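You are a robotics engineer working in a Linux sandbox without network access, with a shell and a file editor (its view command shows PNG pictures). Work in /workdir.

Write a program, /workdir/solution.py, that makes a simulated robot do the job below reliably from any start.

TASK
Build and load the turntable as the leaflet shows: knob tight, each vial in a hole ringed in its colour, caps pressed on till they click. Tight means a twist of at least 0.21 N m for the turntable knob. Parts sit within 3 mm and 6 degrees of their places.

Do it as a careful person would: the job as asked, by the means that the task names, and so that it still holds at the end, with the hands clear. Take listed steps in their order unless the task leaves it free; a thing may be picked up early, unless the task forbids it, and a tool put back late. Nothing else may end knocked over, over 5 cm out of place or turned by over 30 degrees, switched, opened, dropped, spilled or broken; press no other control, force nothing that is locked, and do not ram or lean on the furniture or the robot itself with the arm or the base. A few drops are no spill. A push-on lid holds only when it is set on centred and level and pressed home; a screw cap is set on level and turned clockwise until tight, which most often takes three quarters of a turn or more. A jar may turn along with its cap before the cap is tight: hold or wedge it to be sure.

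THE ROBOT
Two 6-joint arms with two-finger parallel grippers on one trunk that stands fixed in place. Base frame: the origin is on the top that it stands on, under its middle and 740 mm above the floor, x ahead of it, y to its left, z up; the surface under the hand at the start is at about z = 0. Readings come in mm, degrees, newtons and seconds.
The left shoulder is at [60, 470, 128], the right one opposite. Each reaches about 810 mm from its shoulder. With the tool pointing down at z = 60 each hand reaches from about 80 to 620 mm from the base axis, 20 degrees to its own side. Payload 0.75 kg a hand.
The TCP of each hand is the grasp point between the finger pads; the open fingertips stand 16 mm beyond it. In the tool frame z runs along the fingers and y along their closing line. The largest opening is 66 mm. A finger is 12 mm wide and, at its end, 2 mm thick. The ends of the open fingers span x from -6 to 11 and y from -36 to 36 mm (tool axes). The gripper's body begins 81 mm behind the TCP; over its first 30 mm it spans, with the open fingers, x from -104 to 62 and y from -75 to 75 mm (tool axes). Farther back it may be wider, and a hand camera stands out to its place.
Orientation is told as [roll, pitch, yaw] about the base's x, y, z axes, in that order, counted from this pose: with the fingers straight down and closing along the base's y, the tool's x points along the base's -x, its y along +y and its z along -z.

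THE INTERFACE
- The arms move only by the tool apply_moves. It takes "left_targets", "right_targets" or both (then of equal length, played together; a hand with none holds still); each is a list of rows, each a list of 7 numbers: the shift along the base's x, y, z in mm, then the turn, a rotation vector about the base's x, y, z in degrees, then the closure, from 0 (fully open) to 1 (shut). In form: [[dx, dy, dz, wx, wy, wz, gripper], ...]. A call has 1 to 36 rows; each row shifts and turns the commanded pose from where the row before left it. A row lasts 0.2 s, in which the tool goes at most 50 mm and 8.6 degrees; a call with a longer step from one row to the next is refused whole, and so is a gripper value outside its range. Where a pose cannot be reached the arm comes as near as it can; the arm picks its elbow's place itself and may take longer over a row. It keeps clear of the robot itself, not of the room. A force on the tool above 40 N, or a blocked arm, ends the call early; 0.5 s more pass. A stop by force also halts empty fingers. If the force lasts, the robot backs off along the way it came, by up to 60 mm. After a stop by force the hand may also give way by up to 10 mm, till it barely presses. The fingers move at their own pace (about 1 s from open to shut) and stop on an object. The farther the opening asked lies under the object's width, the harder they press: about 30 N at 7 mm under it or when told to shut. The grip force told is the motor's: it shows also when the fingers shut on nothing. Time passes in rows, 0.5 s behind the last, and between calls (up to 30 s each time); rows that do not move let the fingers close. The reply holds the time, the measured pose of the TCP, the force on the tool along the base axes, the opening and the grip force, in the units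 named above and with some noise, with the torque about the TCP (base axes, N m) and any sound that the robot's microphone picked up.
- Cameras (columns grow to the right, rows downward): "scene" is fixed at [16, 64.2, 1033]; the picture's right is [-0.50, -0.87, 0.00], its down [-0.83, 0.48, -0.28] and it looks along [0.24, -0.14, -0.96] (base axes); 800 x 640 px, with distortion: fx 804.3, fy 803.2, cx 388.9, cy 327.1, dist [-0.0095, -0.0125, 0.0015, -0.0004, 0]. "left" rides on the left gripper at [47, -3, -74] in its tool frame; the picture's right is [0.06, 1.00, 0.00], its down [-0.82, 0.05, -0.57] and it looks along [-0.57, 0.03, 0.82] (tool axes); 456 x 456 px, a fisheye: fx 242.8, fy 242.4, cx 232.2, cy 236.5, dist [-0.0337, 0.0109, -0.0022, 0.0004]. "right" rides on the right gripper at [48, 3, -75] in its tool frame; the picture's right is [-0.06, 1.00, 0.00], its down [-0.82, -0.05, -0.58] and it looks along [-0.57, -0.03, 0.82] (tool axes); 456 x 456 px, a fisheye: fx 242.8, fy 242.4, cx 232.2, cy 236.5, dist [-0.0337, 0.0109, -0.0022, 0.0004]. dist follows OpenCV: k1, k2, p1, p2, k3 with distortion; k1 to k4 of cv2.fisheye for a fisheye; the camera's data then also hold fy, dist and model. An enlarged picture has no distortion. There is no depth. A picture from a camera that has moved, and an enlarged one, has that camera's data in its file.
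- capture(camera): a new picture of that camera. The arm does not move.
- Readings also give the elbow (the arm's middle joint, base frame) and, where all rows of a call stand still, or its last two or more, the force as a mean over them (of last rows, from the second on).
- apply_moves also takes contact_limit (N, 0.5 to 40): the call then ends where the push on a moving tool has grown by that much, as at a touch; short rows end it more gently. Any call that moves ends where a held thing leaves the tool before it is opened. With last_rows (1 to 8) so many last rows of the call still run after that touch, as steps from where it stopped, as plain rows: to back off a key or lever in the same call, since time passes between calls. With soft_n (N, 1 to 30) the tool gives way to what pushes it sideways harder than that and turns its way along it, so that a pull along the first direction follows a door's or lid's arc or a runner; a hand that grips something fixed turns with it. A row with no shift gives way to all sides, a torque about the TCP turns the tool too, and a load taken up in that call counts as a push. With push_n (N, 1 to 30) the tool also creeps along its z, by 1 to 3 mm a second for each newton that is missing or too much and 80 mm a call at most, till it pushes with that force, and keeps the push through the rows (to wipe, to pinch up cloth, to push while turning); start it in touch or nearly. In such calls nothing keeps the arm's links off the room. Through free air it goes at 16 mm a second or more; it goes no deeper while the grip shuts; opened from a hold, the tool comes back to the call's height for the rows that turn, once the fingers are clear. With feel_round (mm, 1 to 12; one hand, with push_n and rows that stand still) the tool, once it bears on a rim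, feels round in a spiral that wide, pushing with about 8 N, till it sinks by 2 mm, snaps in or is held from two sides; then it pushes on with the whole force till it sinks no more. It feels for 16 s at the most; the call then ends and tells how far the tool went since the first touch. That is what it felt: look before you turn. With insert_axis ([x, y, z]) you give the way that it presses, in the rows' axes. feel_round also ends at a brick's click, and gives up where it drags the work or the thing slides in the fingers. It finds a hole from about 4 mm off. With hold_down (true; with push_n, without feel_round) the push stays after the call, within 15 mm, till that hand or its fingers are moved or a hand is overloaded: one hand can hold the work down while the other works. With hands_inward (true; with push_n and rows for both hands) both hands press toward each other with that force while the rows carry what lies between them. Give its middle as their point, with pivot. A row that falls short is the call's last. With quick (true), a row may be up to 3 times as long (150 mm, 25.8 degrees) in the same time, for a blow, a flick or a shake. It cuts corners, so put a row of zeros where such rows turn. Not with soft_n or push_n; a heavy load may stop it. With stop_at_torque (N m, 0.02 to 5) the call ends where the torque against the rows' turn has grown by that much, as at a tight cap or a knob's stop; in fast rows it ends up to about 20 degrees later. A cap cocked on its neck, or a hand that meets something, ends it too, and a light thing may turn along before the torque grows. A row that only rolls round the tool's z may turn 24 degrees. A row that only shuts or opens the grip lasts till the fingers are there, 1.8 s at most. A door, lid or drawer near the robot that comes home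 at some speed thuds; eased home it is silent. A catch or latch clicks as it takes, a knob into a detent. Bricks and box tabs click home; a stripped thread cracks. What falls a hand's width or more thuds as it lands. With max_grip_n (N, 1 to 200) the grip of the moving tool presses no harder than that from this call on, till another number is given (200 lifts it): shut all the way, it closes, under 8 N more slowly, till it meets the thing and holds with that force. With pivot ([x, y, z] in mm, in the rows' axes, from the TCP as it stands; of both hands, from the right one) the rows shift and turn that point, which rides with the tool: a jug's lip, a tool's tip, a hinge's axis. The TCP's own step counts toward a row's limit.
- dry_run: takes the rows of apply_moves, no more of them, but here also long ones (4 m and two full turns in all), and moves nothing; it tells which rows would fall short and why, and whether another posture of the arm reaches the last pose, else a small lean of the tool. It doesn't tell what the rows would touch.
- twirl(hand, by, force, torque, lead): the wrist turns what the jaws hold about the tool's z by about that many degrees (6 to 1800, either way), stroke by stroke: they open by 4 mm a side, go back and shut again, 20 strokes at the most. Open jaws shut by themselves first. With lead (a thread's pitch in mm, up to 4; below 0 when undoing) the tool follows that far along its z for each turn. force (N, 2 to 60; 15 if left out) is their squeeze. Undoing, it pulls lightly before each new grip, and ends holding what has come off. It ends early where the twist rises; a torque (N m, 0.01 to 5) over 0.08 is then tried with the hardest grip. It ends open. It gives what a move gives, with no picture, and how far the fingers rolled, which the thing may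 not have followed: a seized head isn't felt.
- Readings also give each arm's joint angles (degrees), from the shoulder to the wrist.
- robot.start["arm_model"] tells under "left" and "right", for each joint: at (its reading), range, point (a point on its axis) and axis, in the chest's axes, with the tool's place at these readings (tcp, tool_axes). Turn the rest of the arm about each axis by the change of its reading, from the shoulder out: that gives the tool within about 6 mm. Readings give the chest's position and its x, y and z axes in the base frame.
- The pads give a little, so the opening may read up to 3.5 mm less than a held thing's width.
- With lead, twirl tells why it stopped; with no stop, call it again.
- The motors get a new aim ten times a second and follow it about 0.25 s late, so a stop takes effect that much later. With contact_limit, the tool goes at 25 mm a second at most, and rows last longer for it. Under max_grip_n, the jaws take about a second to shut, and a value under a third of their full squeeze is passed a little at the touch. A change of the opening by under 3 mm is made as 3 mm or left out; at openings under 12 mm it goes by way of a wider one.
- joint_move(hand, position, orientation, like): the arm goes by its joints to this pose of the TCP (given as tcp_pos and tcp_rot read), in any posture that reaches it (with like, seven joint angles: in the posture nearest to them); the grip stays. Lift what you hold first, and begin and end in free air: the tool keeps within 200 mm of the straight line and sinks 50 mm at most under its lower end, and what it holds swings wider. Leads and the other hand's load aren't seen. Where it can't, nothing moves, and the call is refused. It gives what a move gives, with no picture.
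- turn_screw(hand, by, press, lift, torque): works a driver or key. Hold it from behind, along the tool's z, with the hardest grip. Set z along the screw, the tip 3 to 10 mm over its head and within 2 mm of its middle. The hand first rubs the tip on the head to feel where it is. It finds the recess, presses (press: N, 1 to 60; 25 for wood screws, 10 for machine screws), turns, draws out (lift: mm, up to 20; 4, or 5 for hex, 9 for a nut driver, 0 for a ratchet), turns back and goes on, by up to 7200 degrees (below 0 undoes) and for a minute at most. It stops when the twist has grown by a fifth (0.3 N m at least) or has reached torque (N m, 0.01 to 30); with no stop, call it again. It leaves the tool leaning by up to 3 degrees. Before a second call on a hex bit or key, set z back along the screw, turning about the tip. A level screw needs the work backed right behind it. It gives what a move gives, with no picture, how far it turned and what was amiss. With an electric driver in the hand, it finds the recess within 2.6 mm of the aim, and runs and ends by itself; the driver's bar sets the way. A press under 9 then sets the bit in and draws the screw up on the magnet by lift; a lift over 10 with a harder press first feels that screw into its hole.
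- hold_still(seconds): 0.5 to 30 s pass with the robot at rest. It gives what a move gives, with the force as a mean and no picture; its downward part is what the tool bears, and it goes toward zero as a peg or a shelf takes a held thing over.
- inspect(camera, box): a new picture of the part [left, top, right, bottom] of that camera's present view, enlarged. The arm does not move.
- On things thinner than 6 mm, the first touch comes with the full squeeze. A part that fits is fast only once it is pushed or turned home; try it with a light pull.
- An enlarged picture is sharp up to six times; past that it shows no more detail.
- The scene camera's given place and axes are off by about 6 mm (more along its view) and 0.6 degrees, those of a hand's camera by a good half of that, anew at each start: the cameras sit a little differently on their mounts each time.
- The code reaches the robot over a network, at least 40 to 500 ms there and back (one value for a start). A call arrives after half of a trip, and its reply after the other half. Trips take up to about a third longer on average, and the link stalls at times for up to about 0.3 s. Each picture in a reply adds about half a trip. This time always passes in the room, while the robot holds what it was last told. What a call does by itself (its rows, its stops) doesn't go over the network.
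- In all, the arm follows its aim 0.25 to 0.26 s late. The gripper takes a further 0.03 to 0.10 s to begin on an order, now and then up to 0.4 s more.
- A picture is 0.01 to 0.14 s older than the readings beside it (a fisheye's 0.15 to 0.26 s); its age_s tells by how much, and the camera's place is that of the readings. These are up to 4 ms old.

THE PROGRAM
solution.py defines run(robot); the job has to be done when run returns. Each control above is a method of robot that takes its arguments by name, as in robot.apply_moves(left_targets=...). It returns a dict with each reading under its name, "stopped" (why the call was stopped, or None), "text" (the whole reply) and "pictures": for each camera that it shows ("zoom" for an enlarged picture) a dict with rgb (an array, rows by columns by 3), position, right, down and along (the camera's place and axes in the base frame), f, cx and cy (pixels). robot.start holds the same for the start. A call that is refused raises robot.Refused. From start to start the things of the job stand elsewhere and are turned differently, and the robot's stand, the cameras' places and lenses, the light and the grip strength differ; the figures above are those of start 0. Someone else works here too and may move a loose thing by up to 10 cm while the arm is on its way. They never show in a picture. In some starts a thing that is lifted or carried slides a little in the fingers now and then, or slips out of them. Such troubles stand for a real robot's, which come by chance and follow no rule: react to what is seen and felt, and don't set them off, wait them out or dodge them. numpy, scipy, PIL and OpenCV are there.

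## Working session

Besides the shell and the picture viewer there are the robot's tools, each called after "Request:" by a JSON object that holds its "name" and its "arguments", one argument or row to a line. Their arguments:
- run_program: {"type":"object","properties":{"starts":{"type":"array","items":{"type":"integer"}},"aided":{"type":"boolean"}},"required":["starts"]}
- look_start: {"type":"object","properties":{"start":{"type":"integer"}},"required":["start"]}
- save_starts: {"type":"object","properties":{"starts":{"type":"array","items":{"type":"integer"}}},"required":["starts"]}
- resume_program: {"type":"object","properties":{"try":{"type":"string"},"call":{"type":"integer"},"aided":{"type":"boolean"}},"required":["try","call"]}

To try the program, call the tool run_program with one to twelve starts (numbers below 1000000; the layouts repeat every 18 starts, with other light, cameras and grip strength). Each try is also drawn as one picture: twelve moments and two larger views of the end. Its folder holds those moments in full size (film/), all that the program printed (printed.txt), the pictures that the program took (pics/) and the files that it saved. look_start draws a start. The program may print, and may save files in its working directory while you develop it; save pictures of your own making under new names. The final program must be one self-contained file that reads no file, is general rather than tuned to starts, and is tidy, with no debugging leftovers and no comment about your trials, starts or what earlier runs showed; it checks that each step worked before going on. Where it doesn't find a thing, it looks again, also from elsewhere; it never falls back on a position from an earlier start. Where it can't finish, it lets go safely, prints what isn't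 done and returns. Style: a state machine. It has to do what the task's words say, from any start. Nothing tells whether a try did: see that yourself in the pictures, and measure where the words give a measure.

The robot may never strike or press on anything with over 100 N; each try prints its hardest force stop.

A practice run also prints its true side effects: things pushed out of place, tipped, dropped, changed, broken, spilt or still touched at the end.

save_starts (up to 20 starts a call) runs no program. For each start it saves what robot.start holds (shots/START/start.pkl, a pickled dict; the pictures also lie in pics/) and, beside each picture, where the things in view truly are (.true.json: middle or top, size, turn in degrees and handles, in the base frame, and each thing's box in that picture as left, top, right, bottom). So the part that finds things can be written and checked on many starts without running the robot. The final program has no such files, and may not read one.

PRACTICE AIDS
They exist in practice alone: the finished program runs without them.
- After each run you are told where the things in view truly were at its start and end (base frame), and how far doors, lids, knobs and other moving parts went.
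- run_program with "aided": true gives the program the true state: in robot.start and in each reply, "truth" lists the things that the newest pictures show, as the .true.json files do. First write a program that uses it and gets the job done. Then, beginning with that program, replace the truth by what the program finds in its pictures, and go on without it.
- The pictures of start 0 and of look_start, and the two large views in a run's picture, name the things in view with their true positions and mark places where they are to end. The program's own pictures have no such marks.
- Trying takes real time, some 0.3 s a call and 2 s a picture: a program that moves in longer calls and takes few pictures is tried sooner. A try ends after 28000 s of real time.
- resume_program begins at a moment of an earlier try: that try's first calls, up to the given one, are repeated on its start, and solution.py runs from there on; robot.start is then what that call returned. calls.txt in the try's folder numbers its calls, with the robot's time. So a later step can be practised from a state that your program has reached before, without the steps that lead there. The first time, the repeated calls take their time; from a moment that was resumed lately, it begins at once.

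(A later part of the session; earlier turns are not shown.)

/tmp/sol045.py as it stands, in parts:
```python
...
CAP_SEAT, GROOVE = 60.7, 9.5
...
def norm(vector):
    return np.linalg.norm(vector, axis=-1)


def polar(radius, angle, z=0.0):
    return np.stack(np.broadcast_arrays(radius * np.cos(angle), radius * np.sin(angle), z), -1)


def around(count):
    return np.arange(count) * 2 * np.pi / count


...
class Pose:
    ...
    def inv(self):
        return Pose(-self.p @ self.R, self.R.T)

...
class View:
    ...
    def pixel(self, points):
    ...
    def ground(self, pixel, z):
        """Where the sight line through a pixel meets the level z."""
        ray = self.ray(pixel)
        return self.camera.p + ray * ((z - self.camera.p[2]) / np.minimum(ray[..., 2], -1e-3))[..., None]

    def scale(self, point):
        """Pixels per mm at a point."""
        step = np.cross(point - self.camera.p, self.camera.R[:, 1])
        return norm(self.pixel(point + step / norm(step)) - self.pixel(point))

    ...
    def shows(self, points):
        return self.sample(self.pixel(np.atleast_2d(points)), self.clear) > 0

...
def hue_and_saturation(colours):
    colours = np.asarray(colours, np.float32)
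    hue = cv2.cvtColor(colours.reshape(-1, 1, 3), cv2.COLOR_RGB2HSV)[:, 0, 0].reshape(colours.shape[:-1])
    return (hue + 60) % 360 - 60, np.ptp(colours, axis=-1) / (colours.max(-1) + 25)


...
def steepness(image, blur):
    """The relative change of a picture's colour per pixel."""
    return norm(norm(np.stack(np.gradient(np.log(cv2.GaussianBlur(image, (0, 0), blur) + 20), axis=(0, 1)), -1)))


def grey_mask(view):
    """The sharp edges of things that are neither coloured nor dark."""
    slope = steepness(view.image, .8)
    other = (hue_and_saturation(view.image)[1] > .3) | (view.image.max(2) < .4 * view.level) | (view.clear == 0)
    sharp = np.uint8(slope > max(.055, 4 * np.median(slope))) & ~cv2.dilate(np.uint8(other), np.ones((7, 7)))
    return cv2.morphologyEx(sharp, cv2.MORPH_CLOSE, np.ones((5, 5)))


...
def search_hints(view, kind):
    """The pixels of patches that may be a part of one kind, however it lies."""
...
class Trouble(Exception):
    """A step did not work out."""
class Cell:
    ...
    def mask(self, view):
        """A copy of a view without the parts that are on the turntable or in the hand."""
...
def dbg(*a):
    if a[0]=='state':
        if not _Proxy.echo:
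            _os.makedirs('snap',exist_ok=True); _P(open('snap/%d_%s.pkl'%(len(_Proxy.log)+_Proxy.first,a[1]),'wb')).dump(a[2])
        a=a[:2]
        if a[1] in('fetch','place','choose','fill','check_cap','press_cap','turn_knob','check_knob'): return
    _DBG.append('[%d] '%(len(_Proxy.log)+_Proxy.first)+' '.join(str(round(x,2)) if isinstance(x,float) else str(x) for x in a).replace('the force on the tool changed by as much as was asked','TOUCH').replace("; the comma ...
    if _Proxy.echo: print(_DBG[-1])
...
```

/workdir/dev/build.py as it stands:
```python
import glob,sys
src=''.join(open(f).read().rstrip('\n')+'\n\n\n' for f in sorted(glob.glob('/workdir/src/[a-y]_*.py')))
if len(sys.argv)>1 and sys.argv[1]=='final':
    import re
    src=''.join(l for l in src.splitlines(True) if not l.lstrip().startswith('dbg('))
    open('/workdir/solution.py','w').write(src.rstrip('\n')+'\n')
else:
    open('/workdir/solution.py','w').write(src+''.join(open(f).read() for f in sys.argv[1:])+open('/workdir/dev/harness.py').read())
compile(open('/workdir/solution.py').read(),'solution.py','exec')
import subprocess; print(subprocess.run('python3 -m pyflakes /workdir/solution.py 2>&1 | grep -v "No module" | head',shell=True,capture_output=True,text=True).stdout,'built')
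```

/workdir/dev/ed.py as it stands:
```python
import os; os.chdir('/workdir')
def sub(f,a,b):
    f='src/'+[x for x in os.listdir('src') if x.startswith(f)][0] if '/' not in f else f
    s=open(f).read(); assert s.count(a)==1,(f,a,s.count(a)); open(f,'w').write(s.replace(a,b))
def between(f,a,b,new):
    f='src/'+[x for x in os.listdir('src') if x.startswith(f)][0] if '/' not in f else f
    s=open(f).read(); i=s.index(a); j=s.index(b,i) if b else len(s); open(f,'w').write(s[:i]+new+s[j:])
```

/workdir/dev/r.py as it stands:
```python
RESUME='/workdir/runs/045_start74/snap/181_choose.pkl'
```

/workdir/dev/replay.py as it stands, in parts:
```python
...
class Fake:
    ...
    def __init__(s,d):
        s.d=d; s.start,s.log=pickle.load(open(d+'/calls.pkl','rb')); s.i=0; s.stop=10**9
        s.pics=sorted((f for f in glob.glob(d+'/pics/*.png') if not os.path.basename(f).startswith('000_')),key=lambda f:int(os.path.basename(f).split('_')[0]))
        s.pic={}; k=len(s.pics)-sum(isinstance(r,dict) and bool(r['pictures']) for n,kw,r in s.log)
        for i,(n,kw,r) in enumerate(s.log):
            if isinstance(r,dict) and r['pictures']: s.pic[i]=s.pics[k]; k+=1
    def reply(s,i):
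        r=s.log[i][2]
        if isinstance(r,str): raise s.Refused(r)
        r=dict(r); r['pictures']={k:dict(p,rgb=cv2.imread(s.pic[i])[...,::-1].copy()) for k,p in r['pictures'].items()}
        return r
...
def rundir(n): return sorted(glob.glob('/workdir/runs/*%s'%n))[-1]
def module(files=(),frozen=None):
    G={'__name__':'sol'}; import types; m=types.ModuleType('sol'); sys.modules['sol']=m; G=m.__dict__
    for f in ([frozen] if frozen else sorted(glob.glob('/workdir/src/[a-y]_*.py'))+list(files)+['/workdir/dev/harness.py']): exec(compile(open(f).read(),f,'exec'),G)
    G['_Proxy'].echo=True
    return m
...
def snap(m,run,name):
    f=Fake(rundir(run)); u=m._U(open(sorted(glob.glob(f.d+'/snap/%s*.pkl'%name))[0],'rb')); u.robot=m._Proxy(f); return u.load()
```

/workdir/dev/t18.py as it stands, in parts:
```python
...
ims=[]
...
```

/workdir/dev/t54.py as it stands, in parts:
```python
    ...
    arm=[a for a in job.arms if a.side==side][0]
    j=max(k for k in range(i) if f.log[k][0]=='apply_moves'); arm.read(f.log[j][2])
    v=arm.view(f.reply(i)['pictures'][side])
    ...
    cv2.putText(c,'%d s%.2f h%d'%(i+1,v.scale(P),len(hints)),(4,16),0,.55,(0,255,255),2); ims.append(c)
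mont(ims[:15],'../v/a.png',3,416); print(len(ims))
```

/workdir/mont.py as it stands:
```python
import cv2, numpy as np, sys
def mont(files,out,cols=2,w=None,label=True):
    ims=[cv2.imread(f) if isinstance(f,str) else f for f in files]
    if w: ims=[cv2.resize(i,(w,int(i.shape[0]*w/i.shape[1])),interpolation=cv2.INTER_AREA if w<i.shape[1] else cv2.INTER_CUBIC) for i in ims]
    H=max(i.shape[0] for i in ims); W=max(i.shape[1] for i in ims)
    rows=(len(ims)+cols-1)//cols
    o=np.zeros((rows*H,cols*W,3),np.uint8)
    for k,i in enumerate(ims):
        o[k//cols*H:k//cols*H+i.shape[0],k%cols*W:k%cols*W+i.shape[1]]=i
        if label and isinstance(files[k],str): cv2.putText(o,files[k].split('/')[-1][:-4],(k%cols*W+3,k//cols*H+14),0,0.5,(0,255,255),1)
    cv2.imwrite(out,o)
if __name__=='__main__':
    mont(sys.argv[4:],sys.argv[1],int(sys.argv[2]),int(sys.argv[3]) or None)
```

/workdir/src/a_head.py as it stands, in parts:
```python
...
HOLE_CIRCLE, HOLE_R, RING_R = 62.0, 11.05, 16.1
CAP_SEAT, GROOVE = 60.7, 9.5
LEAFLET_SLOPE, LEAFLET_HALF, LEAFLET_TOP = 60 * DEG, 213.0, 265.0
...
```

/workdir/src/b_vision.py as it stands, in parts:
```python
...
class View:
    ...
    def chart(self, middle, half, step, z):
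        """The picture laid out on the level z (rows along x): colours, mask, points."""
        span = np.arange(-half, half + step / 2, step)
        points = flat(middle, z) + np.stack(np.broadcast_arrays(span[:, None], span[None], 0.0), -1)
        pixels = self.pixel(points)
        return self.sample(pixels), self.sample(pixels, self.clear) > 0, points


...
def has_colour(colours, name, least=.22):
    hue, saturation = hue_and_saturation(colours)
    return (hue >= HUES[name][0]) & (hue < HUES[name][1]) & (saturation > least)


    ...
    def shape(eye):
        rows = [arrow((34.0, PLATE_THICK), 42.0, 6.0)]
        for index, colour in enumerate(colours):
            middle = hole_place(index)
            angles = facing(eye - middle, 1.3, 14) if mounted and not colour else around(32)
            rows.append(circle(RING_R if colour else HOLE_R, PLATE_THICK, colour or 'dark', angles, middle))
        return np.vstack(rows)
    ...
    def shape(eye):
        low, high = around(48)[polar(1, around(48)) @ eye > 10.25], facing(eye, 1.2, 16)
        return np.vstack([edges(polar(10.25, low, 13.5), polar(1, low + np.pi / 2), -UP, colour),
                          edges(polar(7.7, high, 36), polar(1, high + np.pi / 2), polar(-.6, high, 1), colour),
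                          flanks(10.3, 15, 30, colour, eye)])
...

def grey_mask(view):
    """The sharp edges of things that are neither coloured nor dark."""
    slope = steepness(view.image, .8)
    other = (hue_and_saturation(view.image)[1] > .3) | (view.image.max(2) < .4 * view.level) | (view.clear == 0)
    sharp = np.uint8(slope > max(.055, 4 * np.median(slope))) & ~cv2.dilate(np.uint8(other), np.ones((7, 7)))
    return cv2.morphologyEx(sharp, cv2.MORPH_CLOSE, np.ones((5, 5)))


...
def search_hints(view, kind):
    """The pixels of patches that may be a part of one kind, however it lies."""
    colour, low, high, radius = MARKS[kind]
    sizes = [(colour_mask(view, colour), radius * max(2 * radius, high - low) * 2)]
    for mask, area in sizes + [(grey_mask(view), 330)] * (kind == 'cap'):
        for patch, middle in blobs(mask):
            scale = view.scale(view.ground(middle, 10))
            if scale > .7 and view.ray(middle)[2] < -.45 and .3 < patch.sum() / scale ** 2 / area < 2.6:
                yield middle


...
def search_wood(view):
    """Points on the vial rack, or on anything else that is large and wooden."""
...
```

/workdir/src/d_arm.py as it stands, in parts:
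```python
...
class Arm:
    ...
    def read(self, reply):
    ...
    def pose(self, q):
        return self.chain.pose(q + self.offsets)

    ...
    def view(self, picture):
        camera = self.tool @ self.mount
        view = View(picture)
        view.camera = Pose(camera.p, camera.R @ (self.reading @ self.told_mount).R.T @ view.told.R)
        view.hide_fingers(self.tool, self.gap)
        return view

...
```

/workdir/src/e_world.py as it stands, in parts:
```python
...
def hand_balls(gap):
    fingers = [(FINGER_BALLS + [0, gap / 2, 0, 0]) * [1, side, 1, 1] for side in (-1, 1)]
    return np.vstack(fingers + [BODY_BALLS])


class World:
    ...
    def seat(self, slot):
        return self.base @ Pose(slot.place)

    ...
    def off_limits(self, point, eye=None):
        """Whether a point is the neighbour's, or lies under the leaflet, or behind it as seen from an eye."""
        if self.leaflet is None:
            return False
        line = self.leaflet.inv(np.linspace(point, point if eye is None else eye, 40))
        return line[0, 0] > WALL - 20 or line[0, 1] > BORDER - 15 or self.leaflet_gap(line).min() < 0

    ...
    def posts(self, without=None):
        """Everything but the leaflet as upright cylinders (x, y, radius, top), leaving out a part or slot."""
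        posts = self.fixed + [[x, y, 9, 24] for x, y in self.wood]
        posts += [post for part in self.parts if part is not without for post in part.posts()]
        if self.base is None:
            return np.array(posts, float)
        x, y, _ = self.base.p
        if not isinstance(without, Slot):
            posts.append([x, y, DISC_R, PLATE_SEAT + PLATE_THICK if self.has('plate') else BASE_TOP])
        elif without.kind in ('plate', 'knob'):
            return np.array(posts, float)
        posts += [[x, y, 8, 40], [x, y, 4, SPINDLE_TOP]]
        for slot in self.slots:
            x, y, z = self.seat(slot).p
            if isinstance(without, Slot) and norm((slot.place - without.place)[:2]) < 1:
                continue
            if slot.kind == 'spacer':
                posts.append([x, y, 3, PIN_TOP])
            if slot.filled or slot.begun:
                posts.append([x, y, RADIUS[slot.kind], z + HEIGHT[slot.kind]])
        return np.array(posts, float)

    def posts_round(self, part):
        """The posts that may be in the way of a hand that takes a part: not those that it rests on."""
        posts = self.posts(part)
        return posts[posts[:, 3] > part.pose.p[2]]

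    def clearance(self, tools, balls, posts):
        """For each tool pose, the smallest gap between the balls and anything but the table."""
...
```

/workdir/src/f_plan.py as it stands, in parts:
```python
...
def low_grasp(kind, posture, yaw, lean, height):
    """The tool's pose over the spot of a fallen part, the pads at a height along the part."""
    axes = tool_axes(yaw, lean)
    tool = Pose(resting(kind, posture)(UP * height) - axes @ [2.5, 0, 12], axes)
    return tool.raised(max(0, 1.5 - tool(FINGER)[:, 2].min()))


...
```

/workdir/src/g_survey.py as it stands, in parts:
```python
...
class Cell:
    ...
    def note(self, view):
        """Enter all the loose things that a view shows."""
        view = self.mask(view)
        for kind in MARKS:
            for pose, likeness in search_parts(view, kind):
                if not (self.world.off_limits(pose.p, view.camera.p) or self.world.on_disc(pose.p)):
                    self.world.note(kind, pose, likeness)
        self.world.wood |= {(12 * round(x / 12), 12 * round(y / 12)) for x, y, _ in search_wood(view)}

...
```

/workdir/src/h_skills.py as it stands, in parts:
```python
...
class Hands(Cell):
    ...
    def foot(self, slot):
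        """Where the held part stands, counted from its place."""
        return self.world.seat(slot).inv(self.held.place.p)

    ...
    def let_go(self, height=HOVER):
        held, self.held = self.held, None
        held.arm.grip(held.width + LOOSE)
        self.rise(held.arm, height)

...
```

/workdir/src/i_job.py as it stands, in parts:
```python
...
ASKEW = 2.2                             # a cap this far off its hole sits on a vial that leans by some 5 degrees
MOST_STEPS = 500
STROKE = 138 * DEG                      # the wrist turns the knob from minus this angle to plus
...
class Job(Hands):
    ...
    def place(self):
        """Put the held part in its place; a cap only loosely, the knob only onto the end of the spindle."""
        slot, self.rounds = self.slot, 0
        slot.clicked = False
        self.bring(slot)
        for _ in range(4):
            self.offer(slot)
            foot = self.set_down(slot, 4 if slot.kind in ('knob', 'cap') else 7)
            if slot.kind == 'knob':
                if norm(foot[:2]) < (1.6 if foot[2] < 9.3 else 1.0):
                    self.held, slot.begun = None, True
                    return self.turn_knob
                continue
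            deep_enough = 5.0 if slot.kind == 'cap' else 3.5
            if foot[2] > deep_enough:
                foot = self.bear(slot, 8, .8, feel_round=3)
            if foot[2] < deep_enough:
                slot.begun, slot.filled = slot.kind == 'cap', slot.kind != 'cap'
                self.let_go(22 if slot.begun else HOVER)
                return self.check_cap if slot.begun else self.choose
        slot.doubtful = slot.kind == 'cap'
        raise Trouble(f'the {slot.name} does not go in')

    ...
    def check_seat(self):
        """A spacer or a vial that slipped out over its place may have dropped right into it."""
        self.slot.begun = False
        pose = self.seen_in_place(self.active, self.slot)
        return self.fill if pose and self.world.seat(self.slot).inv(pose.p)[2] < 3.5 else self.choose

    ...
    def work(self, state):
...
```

View /workdir/v/a.png

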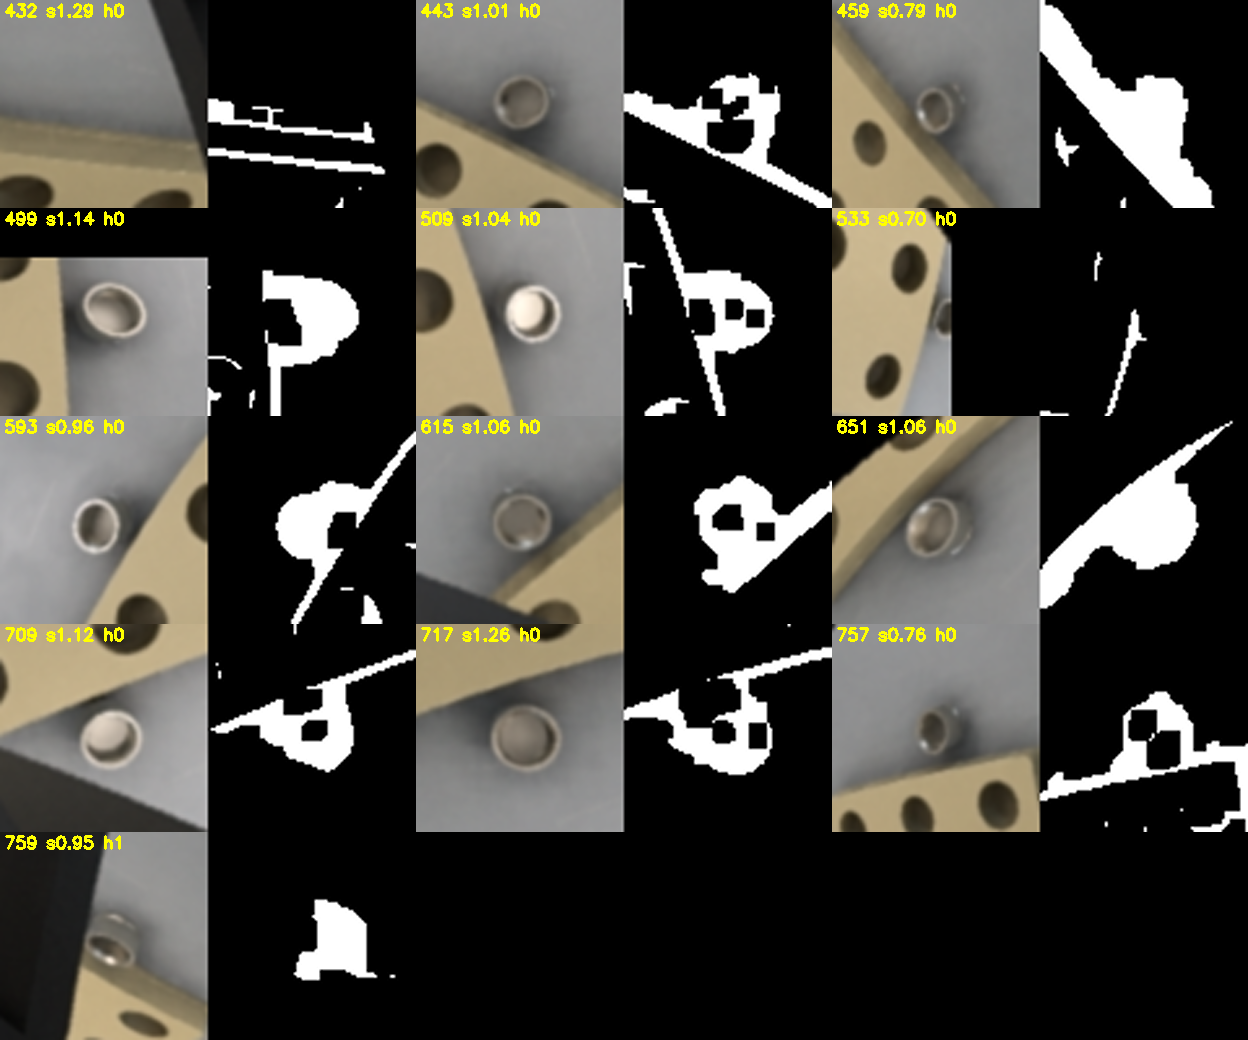

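```bash
cd /workdir; grep "== salvage cap" runs/0[2-4]*/dbg.txt | cut -c1-130 | awk -F: '!s[$1]++'; sed -n '/^def blobs/,/^def /p' src/b_vision.py
```

```text
runs/031_start8/dbg.txt:[347] == salvage cap 2 -> 1 left 20.0 35.0 1.1 [467.6 187.7   0.0]
runs/032_start16/dbg.txt:[417] == salvage cap 1 -> 1 right 12.7 0.0 7.0 [ 348.2 -429.5    0.0]
runs/033_start16/dbg.txt:[391] == salvage cap 1 -> 1 right 12.7 0.0 7.0 [ 348.2 -429.6    0.0]
runs/035_start27/dbg.txt:[692] == salvage cap 2 -> 1 right 20.0 35.0 0.0 [ 179.2 -322.8    0.0]
runs/036_start26/dbg.txt:[722] == salvage cap 2 -> 1 right 20.0 35.0 0.22 [234.9 -65.5   0.0]
def blobs(mask):
    """The convex masks of the patches in a mask, with their middles."""
    for contour in cv2.findContours(mask, cv2.RETR_EXTERNAL, cv2.CHAIN_APPROX_SIMPLE)[0]:
        hull = cv2.convexHull(contour)
        moments = cv2.moments(hull)
        if moments['m00'] >= 8:
            middle = np.array([moments['m10'], moments['m01']]) / moments['m00']
            yield cv2.fillConvexPoly(np.zeros_like(mask), hull, 1), middle


def colour_mask(view, colour):
```

```bash
cd /workdir/dev; for r in 031_start8 032_start16 035_start27 036_start26; do grep -n "TROUBLE\|search 0\|== salvage cap" ../runs/$r/dbg.txt | head -4 | cut -c1-120; ls ../runs/$r/snap | grep search | head -2; done
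cat > t55.py <<'E'
from replay import *
m=module()
def disc(n): return cv2.getStructuringElement(cv2.MORPH_ELLIPSE,(n,n))
old=m.grey_mask
def variant(c,o):
    def g(view):
        slope = m.steepness(view.image, .8)
        other = (m.hue_and_saturation(view.image)[1] > .3) | (view.image.max(2) < .4 * view.level) | (view.clear == 0)
        sharp = np.uint8(slope > max(.055, 4 * np.median(slope))) & ~cv2.dilate(np.uint8(other), np.ones((7, 7)))
        k=cv2.morphologyEx(sharp, cv2.MORPH_CLOSE, disc(c))
        return cv2.morphologyEx(k, cv2.MORPH_OPEN, disc(o))
    return g
V={'old':old,**{(c,o):variant(c,o) for c,o in ((7,9),(9,9),(11,9),(9,11),(11,11),(11,13),(13,13))}}
for run,P,first,last in eval(sys.argv[1]):
    f=Fake(rundir(run)); name=sorted(glob.glob(f.d+'/snap/*_search.pkl'))[0]; job=snap(m,run,os.path.basename(name)[:-4])
    off=int(open(f.d+'/dbg.txt').readline().split(']')[0][1:]) if 0 else 0
    P=np.array(P,float); n=0; hit={k:0 for k in V}; false={k:0 for k in V}
    for i in sorted(f.pic):
        if not first<=i<=last or f.log[i][0]!='capture': continue
        side=f.log[i][1]['camera']
        if side=='scene': continue
        arm=[a for a in job.arms if a.side==side][0]
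        js=[k for k in range(i) if f.log[k][0]=='apply_moves']
        if not js: continue
        arm.read(f.log[max(js)][2])
        v=job.mask(arm.view(f.reply(i)['pictures'][side]))
        vis=v.shows(P[None])[0] and v.scale(P)>.7; n+=vis
        for k,g in V.items():
            m.grey_mask=g; H=[h for h in m.search_hints(v,'cap') if not job.world.off_limits(v.ground(h,9),v.camera.p)]
            good=[h for h in H if vis and m.norm(h-v.pixel(P))<8*v.scale(P)]
            hit[k]+=bool(good); false[k]+=len(H)-len(good)
    print(run,n,{k:(hit[k],false[k]) for k in V})
E
python3 t55.py "[('049_start89',[347,-337,6],440,760)]"
```

```text
2:[256] search 0 ['spacer', 'knob', 'cap', 'blue', 'green', 'orange'] None
42:[347] == salvage cap 2 -> 1 left 20.0 35.0 1.1 [467.6 187.7   0.0]
50:[364] == salvage cap 1 -> 1 left 20.0 0.0 7.06 [261.2 313.2   4.0]
53:[367] TROUBLE the cap is not where it was   
256_search.pkl
331_search.pkl
2:[246] search 0 ['spacer', 'knob', 'cap', 'blue', 'green', 'orange'] None
102:[417] == salvage cap 1 -> 1 right 12.7 0.0 7.0 [ 348.2 -429.5    0.0]
109:[432] == salvage cap 2 -> 1 right 20.0 35.0 0.0 [ 362.5 -602.2    0.0]
117:[444] TROUBLE something is in the way of the cap out of reach  
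246_search.pkl
340_search.pkl
348:[590] TROUBLE the right arm was stopped on its way stopped in row 9: the held thing left the tool thud 
383:[644] TROUBLE the cap is not where it was   
386:[646] search 0 ['cap'] [324.6  15.0   0.0]
392:[658] TROUBLE the cap is not where it was   
646_search.pkl
660_search.pkl
301:[526] TROUBLE the cap is not where it was   
360:[610] TROUBLE the right arm was stopped on its way stopped in row 13: the held thing left the tool thud 
363:[612] search 0 ['cap'] [272.9 -44.0   0.0]
366:[617] TROUBLE the cap is not where it was   
612_search.pkl
619_search.pkl
049_start89 12 {'old': (0, 280), (7, 9): (5, 196), (9, 9): (5, 211), (11, 9): (5, 217), (9, 11): (5, 157), (11, 11): (4, 167), (11, 13): (7, 117), (13, 13): (6, 133)}
```

```bash
cd /workdir/dev; python3 t55.py "[('031_start8',[467.6,187.7,6],0,110),('032_start16',[348.2,-429.5,10],0,180),('035_start27',[179.2,-322.8,6],592,695),('036_start26',[234.9,-65.5,6],612,725)]" 2>&1 | tail -8
```

```text
031_start8 6 {'old': (3, 153), (7, 9): (3, 113), (9, 9): (3, 116), (11, 9): (3, 122), (9, 11): (2, 80), (11, 11): (2, 92), (11, 13): (2, 67), (13, 13): (2, 74)}
032_start16 7 {'old': (6, 153), (7, 9): (7, 113), (9, 9): (7, 117), (11, 9): (6, 124), (9, 11): (7, 86), (11, 11): (6, 96), (11, 13): (6, 73), (13, 13): (6, 85)}
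035_start27 2 {'old': (2, 69), (7, 9): (2, 48), (9, 9): (2, 59), (11, 9): (2, 65), (9, 11): (1, 37), (11, 11): (1, 44), (11, 13): (1, 31), (13, 13): (1, 29)}
036_start26 9 {'old': (6, 84), (7, 9): (7, 65), (9, 9): (5, 69), (11, 9): (6, 68), (9, 11): (5, 43), (11, 11): (5, 46), (11, 13): (6, 25), (13, 13): (7, 23)}
```

```bash
cd /workdir/dev; cat > /tmp/e.py <<'E'
from ed import *
sub('b_vision','''def grey_mask(view):
    """The sharp edges of things that are neither coloured nor dark."""''','''def grey_mask(view, size):
    """Where sharp edges of things that are neither coloured nor dark lie close together, wider than `size` pixels."""''')
sub('b_vision',"    return cv2.morphologyEx(sharp, cv2.MORPH_CLOSE, np.ones((5, 5)))","    brush = cv2.getStructuringElement(cv2.MORPH_ELLIPSE, (size, size))\n    return cv2.morphologyEx(cv2.morphologyEx(sharp, cv2.MORPH_CLOSE, brush), cv2.MORPH_OPEN, brush)")
sub('b_vision',"    for mask, area in sizes + [(grey_mask(view), 330)] * (kind == 'cap'):","    for mask, area in sizes + [(grey_mask(view, size), 330) for size in (13, 9) if kind == 'cap']:")
E
PYTHONPATH=. python3 /tmp/e.py; grep -n grey_mask ../src/*; cd ..; echo "RESUME='/workdir/runs/049_start89/snap/441_search.pkl'" > dev/r.py; python3 dev/build.py dev/r.py; grep -n "== vial in hole 6" -A45 runs/049_start86/dbg.txt | cut -c1-150
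```

```text
../src/b_vision.py:498:def grey_mask(view, size):
../src/b_vision.py:531:    for mask, area in sizes + [(grey_mask(view, size), 330) for size in (13, 9) if kind == 'cap']:
 built
213:[391] == vial in hole 6 left 19.0 0.91 [ 105.3 -143.9   -0.0]
214-[395] locate blue [ 0.4 -0.4 -0.7] 1.0 58
215-[398] settle [ 0.6  0.5 -0.0]
216-[399] gripped 18.8 33.5
217-[402] turntable [-1.3  1.4 -0.3] [-0.2 -0.6 -0.0] 0.95 121
218-[405] hold [0.1 0.5 0.9] [ 0.2 -0.8 -0.0] 1.0 37
219-[405] turntable [-0.0 -0.1 -0.1] [ 0.0  0.1 -0.1] 0.94 108
220-[405] align [ 1.7 -1.7] 1.29 21.72
221-[406] align [ 0.2 -0.6] 0.64 3.5
222-[407] align [ 1.8 -0.2] 0.55 1.86
223-[408] align [-0.8 -0.6] 0.74 1.42
224-[409] align [0.6 0.6] 0.32 1.8
225-[410] align [0.3 0.6] 0.37 1.79
226-[411] entry [-0.3  0.6 20.4]  [-3.2  4.8  4.9]
227-[412] bear 7 [-0.4  0.6 20.2]  [-5.0  6.6  9.4] 
228-[413] bear 8 [-0.3  0.6  3.7] stopped in row 4: it sank and bears again, or is held from two sides [-1.7  1.1  1.0] 
229-[416] hold [-3.3  0.1  0.2] [-0.1  7.6  0.0] 0.95 38
230-[416] turntable [ 0.2 -0.2  0.0] [ 0.0  0.0 -0.2] 0.93 109
231-[416] align [ 0.7 -2.1] 9.02 21.78
232-[417] align [-0.3 -0.5] 0.85 7.65
233-[418] align [ 0.5 -0.1] 0.47 5.44
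234-[419] align [ 0.6 -0.1] 0.39 4.73
235-[420] align [-1.4 -1.4] 1.01 3.98
236-[421] align [ 0.7 -0.4] 0.21 3.51
237-[422] align [1.0 0.1] 0.22 3.51
238-[423] align [-0.3  0.9] 0.51 4.04
239-[424] align [0.2 0.1] 0.4 3.51
240-[425] entry [-0.4 -1.8 19.1]  [1.0 0.5 0.2]
241-[426] bear 7 [-0.7 -1.3  4.3]  [-0.9  1.0  5.8] 
242-[427] bear 8 [-0.5 -3.1  4.4]  [-8.2 -2.6  6.4] 
243-[430] hold [ 0.1 -0.3 -0.0] [-0.1 -0.0 -0.0] 0.95 38
244-[430] turntable [2.2 2.6 0.1] [ 0.0 -0.0  2.8] 0.91 97
245-[430] align [-22.9 -18.1] 2.1 10.64
246-[431] align [2.2 2.7] 0.5 7.93
247-[432] align [-1.4 -1.3] 0.36 7.93
248-[433] align [-1.0 -1.2] 1.32 3.7
249-[434] align [0.6 0.4] 0.76 8.73
250-[435] align [-0.0  0.7] 0.89 7.76
251-[436] align [-0.2  0.8] 1.49 4.23
252-[437] align [ 0.7 -1.1] 0.53 6.35
253-[438] align [ 0.4 -1.3] 0.81 6.64
254-[439] align [-0.6  0.7] 1.17 7.69
255-[441] entry [ 0.5 -0.1 17.3]  [-0.8  1.7  1.4]
256-[442] bear 7 [ 0.0 -0.3  4.1]  [-4.1  5.3  7.7] 
257-[443] bear 8 [ 0.2 -2.8  4.4]  [-8.3 -2.3  7.3] 
258-[446] hold [ 0.1  0.1 -0.2] [-0.0  0.3 -0.0] 0.95 38
--
272:[460] == vial in hole 6 left 0.0 0.14 [357.7 177.6   0.0]
273-[462] turntable [ 0.6  2.9 -0.1] [-0.1  0.0  3.6] 0.94 161
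274-[465] locate blue [ 0.3  0.2 -0.0] 1.0 56
275-[468] settle [-0.8 -0.2 -0.7]
276-[469] gripped 18.7 32.8
277-[472] turntable [ 0.4  0.7 -0.4] [ 0.1 -0.2  0.2] 0.94 80
278-[475] hold [0.0 0.4 0.7] [-0.3 -0.2  0.0] 0.91 35
279-[475] turntable [ 0.2 -0.1  0.1] [ 0.2 -0.0 -0.0] 0.86 59
280-[475] align [ 1.0 -3.5] 2.0 16.7
281-[476] align [-1.0  0.1] 0.32 7.39
282-[477] align [ 0.7 -0.0] 0.31 4.54
283-[478] align [0.9 0.0] 0.32 1.54
284-[479] align [-0.6 -0.7] 0.49 1.01
285-[480] align [0.3 0.4] 0.42 1.28
286-[481] entry [ 0.0  1.4 19.3]  [-1.2  2.6 -0.3]
287-[482] bear 7 [-0.6  0.7 16.4]  [-0.5  1.6  2.3] 
288-[483] bear 8 [-1.4 -0.8  0.1]  [-5.3 -5.8  7.9] 
289-[485] == cap in hole 1 right 0.0 0.0 [ 224.0 -127.7   -0.0]
290-[489] locate cap [ 0.0  0.4 -0.6] 1.0 40
291-[492] settle [-0.4 -0.1 -0.9]
292-[493] gripped 19.2 33.3
293-[496] turntable [ 0.8 -0.0 -0.7] [-0.3  0.2  0.1] 0.95 112
294-[499] hold [-0.0  0.1 -0.5] [ 0.2  1.7 -0.0] 1.0 40
295-[499] turntable [0.0 0.0 0.2] [-0.0  0.1 -0.0] 0.96 114
296-[499] align [-1.5  0.7] 3.02 14.88
297-[500] align [ 0.7 -0.3] 0.17 5.38
298-[501] align [ 0.7 -0.1] 0.2 5.78
299-[502] align [-0.4  1.5] 0.66 6.35
300-[503] align [-0.3 -0.9] 0.24 6.18
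301-[504] align [-0.0 -0.1] 0.13 6.39
302-[505] entry [1.5 3.0 1.7]  [-1.4 -4.5 -0.5]
303-[506] bear 4 [0.7 1.4 0.6]  [-1.2 -3.9  1.1] 
304-[509] turntable [0.1 0.1 0.2] [0.2 0.1 0.0] 0.94 122
305-[510] in place [ 0.6  0.3 -0.0] 1.0 40 0.69
306-[511] align [0.9 4.0] 1.05 10.83
307-[512] align [-0.4 -0.4] 0.19 7.98
308-[513] align [-0.0 -0.3] 0.1 4.89
309-[514] press 4 [-0.4  0.4  2.2] [-0.8 -4.9  1.7]  
310-[515] press 17 [-0.2  2.2  1.0] [ 1.3  1.7 18.9] snap 
311-[519] turntable [-0.3  0.2  0.1] [ 0.1 -0.1 -0.0] 0.98 136
312-[520] in place [ 0.7  0.1 -0.0] 1.0 40 0.68
313-[520] == cap in hole 2 right 0.0 0.22 [ 261.4 -186.6   -0.0]
314-[523] locate cap [ 0.8  0.3 -0.7] 1.0 40
315-[526] settle [ 0.3 -0.0  1.1]
316-[527] gripped 18.9 33.2
317-[530] turntable [ 0.1 -0.1  0.1] [-0.1 -0.3  0.0] 0.95 74
```

Request:
{"name": "resume_program", "arguments": {
  "try": "runs/049_start89",
  "call": 441
}}

```text
start 89: the program ran to its end; ended at 1321 s after 159 calls; force stops 0; side effects: none; picture: runs/050_start89/film.png
truly, at the start (base frame, mm): turntable base middle [334.0, -140.0, 35.0], turned -80.0 degrees; brass spacer middle [145.0, -58.0, 8.0], turned 158.0 degrees; brass spacer middle [479.0, -48.0, 8.0], turned -24.0 degrees; brass spacer middle [184.0, -4.0, 8.0], turned -116.0 degrees; hole plate middle [305.0, 121.0, 9.0], turned -89.0 degrees; blue banded vial middle [302.0, -531.0, 23.0], turned -178.0 degrees; orange banded vial middle [261.0, -281.0, 23.0], turned -23.0 degrees; green banded vial middle [327.0, -358.0, 23.0], turned 78.0 degrees; orange banded vial middle [188.0, -265.0, 23.0], turned 63.0 degrees; green banded vial middle [189.0, -169.0, 23.0], turned -29.0 degrees; blue banded vial middle [189.0, -457.0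, 23.0], turned -135.0 degrees; turntable knob middle [202.0, -81.0, 8.0], turned -143.0 degrees; snap cap middle [577.0, -397.0, 6.0], turned 115.0 degrees; snap cap middle [538.0, -483.0, 6.0], turned 77.0 degrees; snap cap middle [280.0, -406.0, 6.0], turned 81.0 degrees; snap cap middle [463.0, -480.0, 6.0], turned -122.0 degrees
truly, at the end (base frame, mm): turntable base middle [332.0, -141.0, 35.0], turned -81.0 degrees; brass spacer middle [366.0, -135.0, 32.0], turned -60.0 degrees; hole plate middle [332.0, -141.0, 49.0], turned -82.0 degrees; blue banded vial middle [368.0, -90.0, 47.0], turned -124.0 degrees; orange banded vial middle [295.0, -191.0, 47.0], turned -37.0 degrees; green banded vial middle [393.0, -132.0, 47.0], turned 119.0 degrees; orange banded vial middle [381.0, -178.0, 47.0], turned 42.0 degrees; green banded vial middle [341.0, -203.0, 47.0], turned -40.0 degrees; blue banded vial middle [270.0, -150.0, 47.0], turned -82.0 degrees; turntable knob middle [332.0, -141.0, 66.0], turned 179.0 degrees; snap cap middle [341.0, -203.0, 68.0], turned 152.0 degrees; snap cap middle [393.0, -132.0, 68.0], turned 127.0 degrees; snap cap middle [347.0, -337.0, 6.0], turned 53.0 degrees; snap cap middle [381.0, -178.0, 67.0], turned -83.0 degrees; snap cap middle [295.0, -191.0, 67.0], turned -70.0 degrees; snap cap middle [270.0, -150.0, 67.0], turned -139.0 degrees
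relay: no part for the cap in hole 6 is to be had
relay: no part for the cap in hole 6 is to be had
Not done: cap in hole 6
calls 159 real 140
```

```bash
cd /workdir; head -5 runs/050_start89/dbg.txt | cut -c1-150; grep "==\|TROUBLE\|search" runs/050_start89/dbg.txt | cut -c1-150; ls runs/050_start89/snap | grep relay
```

```text
[441] state search
[441] search 0 ['cap'] [ 303.8 -232.9    0.0]
[444] examine cap [ 294.2 -153.1   53.0] 1 0.18 76 [ 285.5 -147.4   44.0] -161.7
[445] examine cap [ 451.9 -353.6    9.0] 1 0.17 132 [ 444.8 -352.6   -0.0] -90.53
[446] examine cap [ 451.6 -421.9    9.0] 1 0.14 132 [ 446.4 -413.4   -0.0] -32.29
[441] state search
[441] search 0 ['cap'] [ 303.8 -232.9    0.0]
[448] == cap in hole 2 right 10.0 2.38 [ 153.0 -363.0   -0.0]
[482] == cap in hole 3 right 0.0 0.01 [ 575.0 -397.2   -0.0]
[515] == cap in hole 4 right 0.0 0.0 [ 462.3 -478.3   -0.0]
[546] == cap in hole 5 right 0.0 0.0 [ 535.2 -482.5   -0.0]
[581] TROUBLE no part for the cap in hole 6 is to be had   
[583] TROUBLE no part for the cap in hole 6 is to be had   
581_relay.pkl
583_relay.pkl
```

```bash
cd /workdir; sed -n 5,9p runs/050_start89/dbg.txt | cut -c1-150; cd dev; cat > t56.py <<'E'
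from replay import *
m=module(); job=snap(m,'050_start89','581_relay'); w=job.world
print([(p.kind,p.posture,p.pose.p,p.failures) for p in w.parts])
part=w.parts[0]
print(sorted(w.wood,key=lambda p:m.norm(np.array(p)-part.pose.p[:2]))[:12])
posts=w.posts_round(part); arm=job.arms[1]
for turn in range(24):
    hand=m.low_grasp('cap',part.posture,m.around(24)[turn],0,6.3)
    t=part.pose@hand
    print(turn,w.clearance([t],m.hand_balls(28),posts).round(1),w.clearance([t],m.hand_balls(36),posts).round(1))
E
python3 t56.py; sed -n '/^def search_wood/,/^def /p' ../src/b_vision.py
```

```text
[446] examine cap [ 451.6 -421.9    9.0] 1 0.14 132 [ 446.4 -413.4   -0.0] -32.29
[447] examine cap [ 379.5 -284.0    9.0] 1 0.3 76 [ 375.0 -287.0   -0.0] 90.63
[448] examine cap [ 349.6 -336.5    9.0] 2 0.96 100 [ 345.1 -336.6    0.0] -0.0
[448] == cap in hole 2 right 10.0 2.38 [ 153.0 -363.0   -0.0]
[450] turntable [ 0.4 -0.8  0.7] [-0.1 -0.1 -0.0] 0.96 166
[('cap', 2, array([ 345.1, -336.6,    0.0]), 0)]
[(348, -336), (348, -348), (348, -324), (360, -336), (360, -348), (360, -324), (348, -360), (372, -336), (360, -360), (360, -312), (372, -348), (372, -324)]
0 [-7.7] [-6.7]
1 [-6.4] [-7.0]
2 [-8.9] [-7.8]
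3 [-7.0] [-9.1]
4 [-7.0] [-8.1]
5 [-9.0] [-7.8]
6 [-7.3] [-5.2]
7 [-8.9] [-7.3]
8 [-7.9] [-10.0]
9 [-6.1] [-7.3]
10 [-8.4] [-9.0]
11 [-6.6] [-7.2]
12 [-7.3] [-6.7]
13 [-6.4] [-7.0]
14 [-8.9] [-7.8]
15 [-7.0] [-8.1]
16 [-7.0] [-9.0]
17 [-9.4] [-7.8]
18 [-6.3] [-5.9]
19 [-9.7] [-7.3]
20 [-7.9] [-9.2]
21 [-6.1] [-8.2]
22 [-8.4] [-9.0]
23 [-6.1] [-7.2]
def search_wood(view):
    """Points on the vial rack, or on anything else that is large and wooden."""
    colours, mask, points = view.chart(view.camera.p, 240, 4.0, 18.0)
    wood = cv2.morphologyEx(np.uint8(has_colour(colours, 'spacer') & mask), cv2.MORPH_CLOSE, np.ones((3, 3)))
    contours = [cv2.convexHull(c) for c in cv2.findContours(wood, cv2.RETR_EXTERNAL, cv2.CHAIN_APPROX_SIMPLE)[0]
                if cv2.contourArea(c) > 130]
    wood = cv2.erode(cv2.drawContours(np.zeros_like(wood), contours, -1, 1, -1), np.ones((3, 3)))
    return points[wood > 0]
```

```bash
cd /workdir/dev; cat > /tmp/e.py <<'E'
from ed import *
import re
s=open('/workdir/src/b_vision.py').read()
i=s.index('def search_wood(view):'); j=s.index('return points[wood > 0]',i)+len('return points[wood > 0]')
s=s[:i]+'''def search_wood(view):
    """Points under the vial rack, or under anything else that is large and wooden: in its outline at foot and top."""
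    inside = 1
    for z in (0.0, RACK_TOP):
        colours, mask, points = view.chart(view.camera.p, 240, 4.0, z)
        wood = cv2.morphologyEx(np.uint8(has_colour(colours, 'spacer') & mask), cv2.MORPH_CLOSE, np.ones((3, 3)))
        contours = [cv2.convexHull(c) for c in cv2.findContours(wood, cv2.RETR_EXTERNAL, cv2.CHAIN_APPROX_SIMPLE)[0]
                    if cv2.contourArea(c) > 130]
        inside &= cv2.drawContours(np.zeros_like(wood), contours, -1, 1, -1)
    return points[cv2.erode(inside, np.ones((3, 3))) > 0]'''+s[j:]
open('/workdir/src/b_vision.py','w').write(s)
sub('a_head',"CAP_SEAT, GROOVE = 60.7, 9.5","CAP_SEAT, GROOVE, RACK_TOP = 60.7, 9.5, 16.0")
sub('g_survey',"{(12 * round(x / 12), 12 * round(y / 12)) for","{(8 * round(x / 8), 8 * round(y / 8)) for")
sub('e_world',"[[x, y, 9, 24] for x, y in self.wood]","[[x, y, 7, RACK_TOP + 5] for x, y in self.wood]")
E
PYTHONPATH=. python3 /tmp/e.py; cat > t57.py <<'E'
from replay import *
m=module(); ims=[]
for run in sys.argv[1:]:
    f=Fake(rundir(run)); name=sorted(glob.glob(f.d+'/snap/*_finish.pkl'))[0]; job=snap(m,run,os.path.basename(name)[:-4]); w=job.world
    old=set(w.wood); w.wood=set(); best=None
    for i in sorted(f.pic):
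        if f.log[i][0]!='capture' or i<26: continue
        side=f.log[i][1]['camera']
        if side=='scene': continue
        arm=[a for a in job.arms if a.side==side][0]
        arm.read(f.log[max(k for k in range(i) if f.log[k][0]=='apply_moves')][2])
        v=arm.view(f.reply(i)['pictures'][side]); P=m.search_wood(v)
        w.wood|={(8*round(x/8),8*round(y/8)) for x,y,_ in P}
        if len(P) and P[:,1].mean()<200:
            sc=len(P)-m.norm((P.mean(0)-v.camera.p)[:2])
            if best is None or sc>best[0]: best=(sc,v,P.mean(0))
    _,v,c=best; im=np.clip(v.image*(150/v.level),0,255).astype(np.uint8)[...,::-1]; im=cv2.resize(im,None,fx=3,fy=3)
    for S,r,col in ((old,9,(0,0,255)),(w.wood,7,(0,255,0))):
        k=np.zeros(im.shape[:2],np.uint8)
        for x,y in S:
            if m.norm(np.array([x,y])-c[:2])<200: cv2.fillPoly(k,[np.int32(3*v.pixel(m.polar(r,m.around(16),16)+[x,y,0])+1)],1)
        cv2.drawContours(im,cv2.findContours(k,cv2.RETR_EXTERNAL,cv2.CHAIN_APPROX_NONE)[0],-1,col,1)
    px=np.int32(3*v.pixel(c)); ims.append(np.pad(im,((350,350),(350,350),(0,0)))[px[1]:px[1]+700,px[0]:px[0]+700]); print(run,len(old),len(w.wood))
mont(ims,'../v/a.png',2,600)
E
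python3 t57.py 049_start89 049_start83 049_start86 049_start88
```

```text
049_start89 232 402
049_start83 254 481
049_start86 187 335
049_start88 121 194
```

View /workdir/v/a.png

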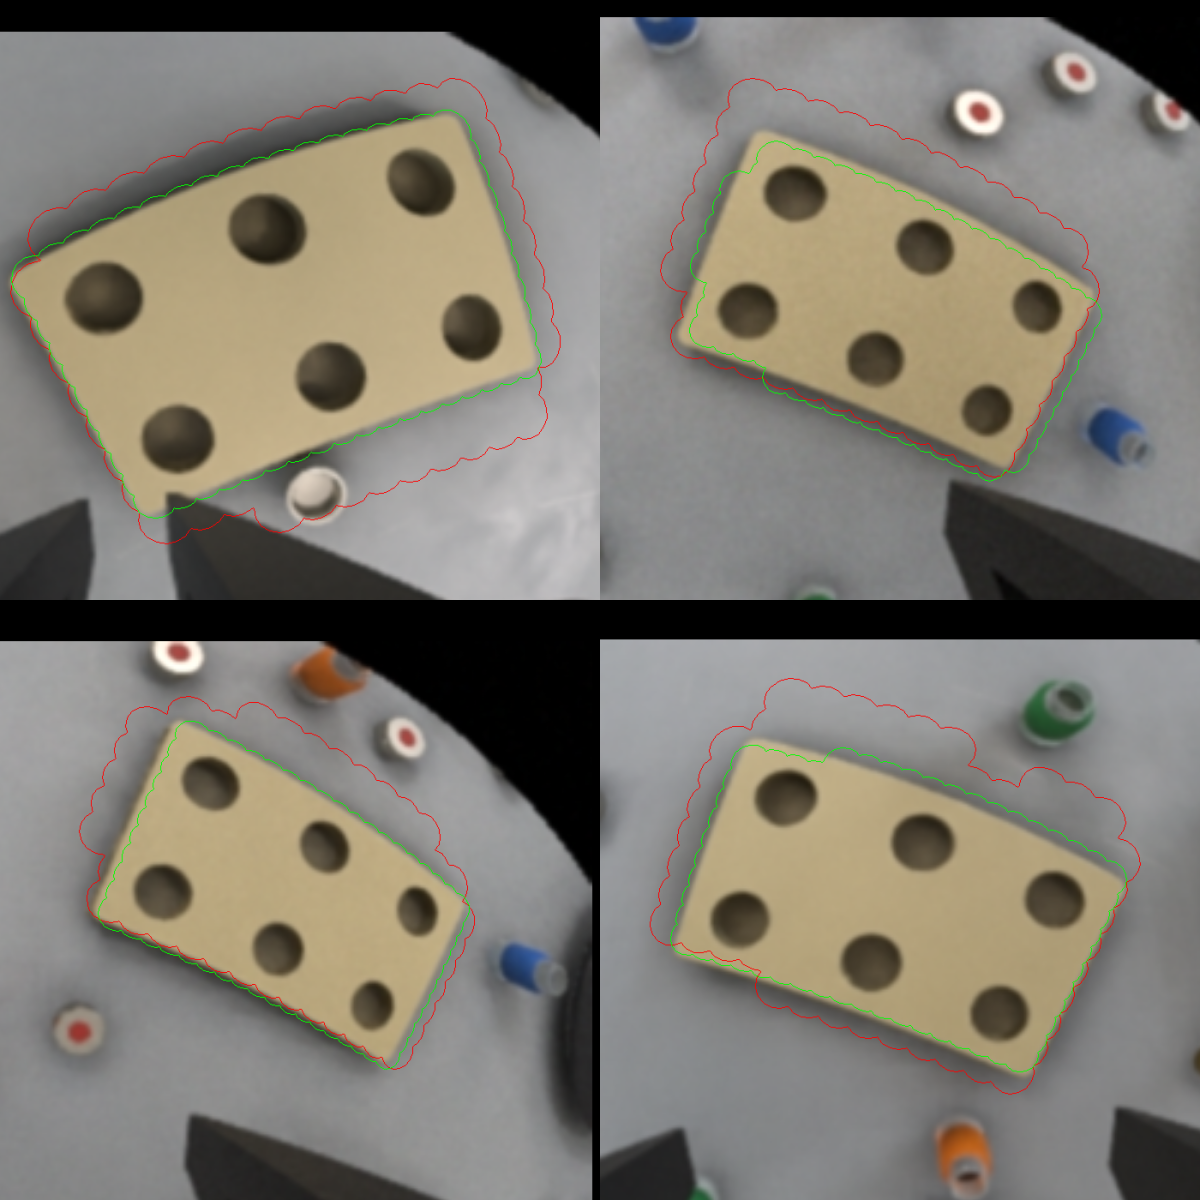

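```bash
cd /workdir/dev; cat > /tmp/e.py <<'E'
from ed import *
sub('e_world',"[[x, y, 7, RACK_TOP + 5] for","[[x, y, 8, RACK_TOP + 5] for")
between('i_job',"        slot.doubtful = slot.kind == 'cap'\n","        raise Trouble(f'the {slot.name} does not go in')",'''            if foot[2] < DROPS_IN and slot.kind not in ('plate', 'cap'):
                self.let_go(22)
                slot.begun = True
                return self.resume
        slot.doubtful = slot.kind == 'cap'
''')
sub('i_job','''        """A spacer or a vial that slipped out over its place may have dropped right into it."""''','''        """A spacer or a vial that left the fingers over its place may have dropped right into it."""''')
sub('i_job',"self.world.seat(self.slot).inv(pose.p)[2] < 3.5 else self.choose","self.world.seat(self.slot).inv(pose.p)[2] < DROPS_IN else self.choose")
sub('i_job',"MOST_STEPS = 500","DROPS_IN = 9.0                          # a spacer or a vial this near its seat goes the rest of the way by itself\nMOST_STEPS = 500")
sub('i_job',"                self.let_go(22)\n                slot.begun = True\n                return self.resume\n","                slot.begun = True\n                self.let_go()\n                return self.choose\n")
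E
PYTHONPATH=. python3 /tmp/e.py; cd ..; sed -n '/    def place/,/    def straighten/p' src/i_job.py; cat > dev/x1.py <<'E'
def resumed(job,name):
    job.world.wood=set(); job.work(getattr(job,name))
E
python3 dev/build.py dev/r.py dev/x1.py; ls runs/049_start86/snap | grep -E "^(39|40)[0-9]_"
```

```text
    def place(self):
        """Put the held part in its place; a cap only loosely, the knob only onto the end of the spindle."""
        slot, self.rounds = self.slot, 0
        slot.clicked = False
        self.bring(slot)
        for _ in range(4):
            self.offer(slot)
            foot = self.set_down(slot, 4 if slot.kind in ('knob', 'cap') else 7)
            if slot.kind == 'knob':
                if norm(foot[:2]) < (1.6 if foot[2] < 9.3 else 1.0):
                    self.held, slot.begun = None, True
                    return self.turn_knob
                continue
            deep_enough = 5.0 if slot.kind == 'cap' else 3.5
            if foot[2] > deep_enough:
                foot = self.bear(slot, 8, .8, feel_round=3)
            if foot[2] < deep_enough:
                slot.begun, slot.filled = slot.kind == 'cap', slot.kind != 'cap'
                self.let_go(22 if slot.begun else HOVER)
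                return self.check_cap if slot.begun else self.choose
            if foot[2] < DROPS_IN and slot.kind not in ('plate', 'cap'):
                slot.begun = True
                self.let_go()
                return self.choose
        slot.doubtful = slot.kind == 'cap'
        raise Trouble(f'the {slot.name} does not go in')

    def straighten(self):
 built
391_choose.pkl
391_fetch.pkl
400_place.pkl
```

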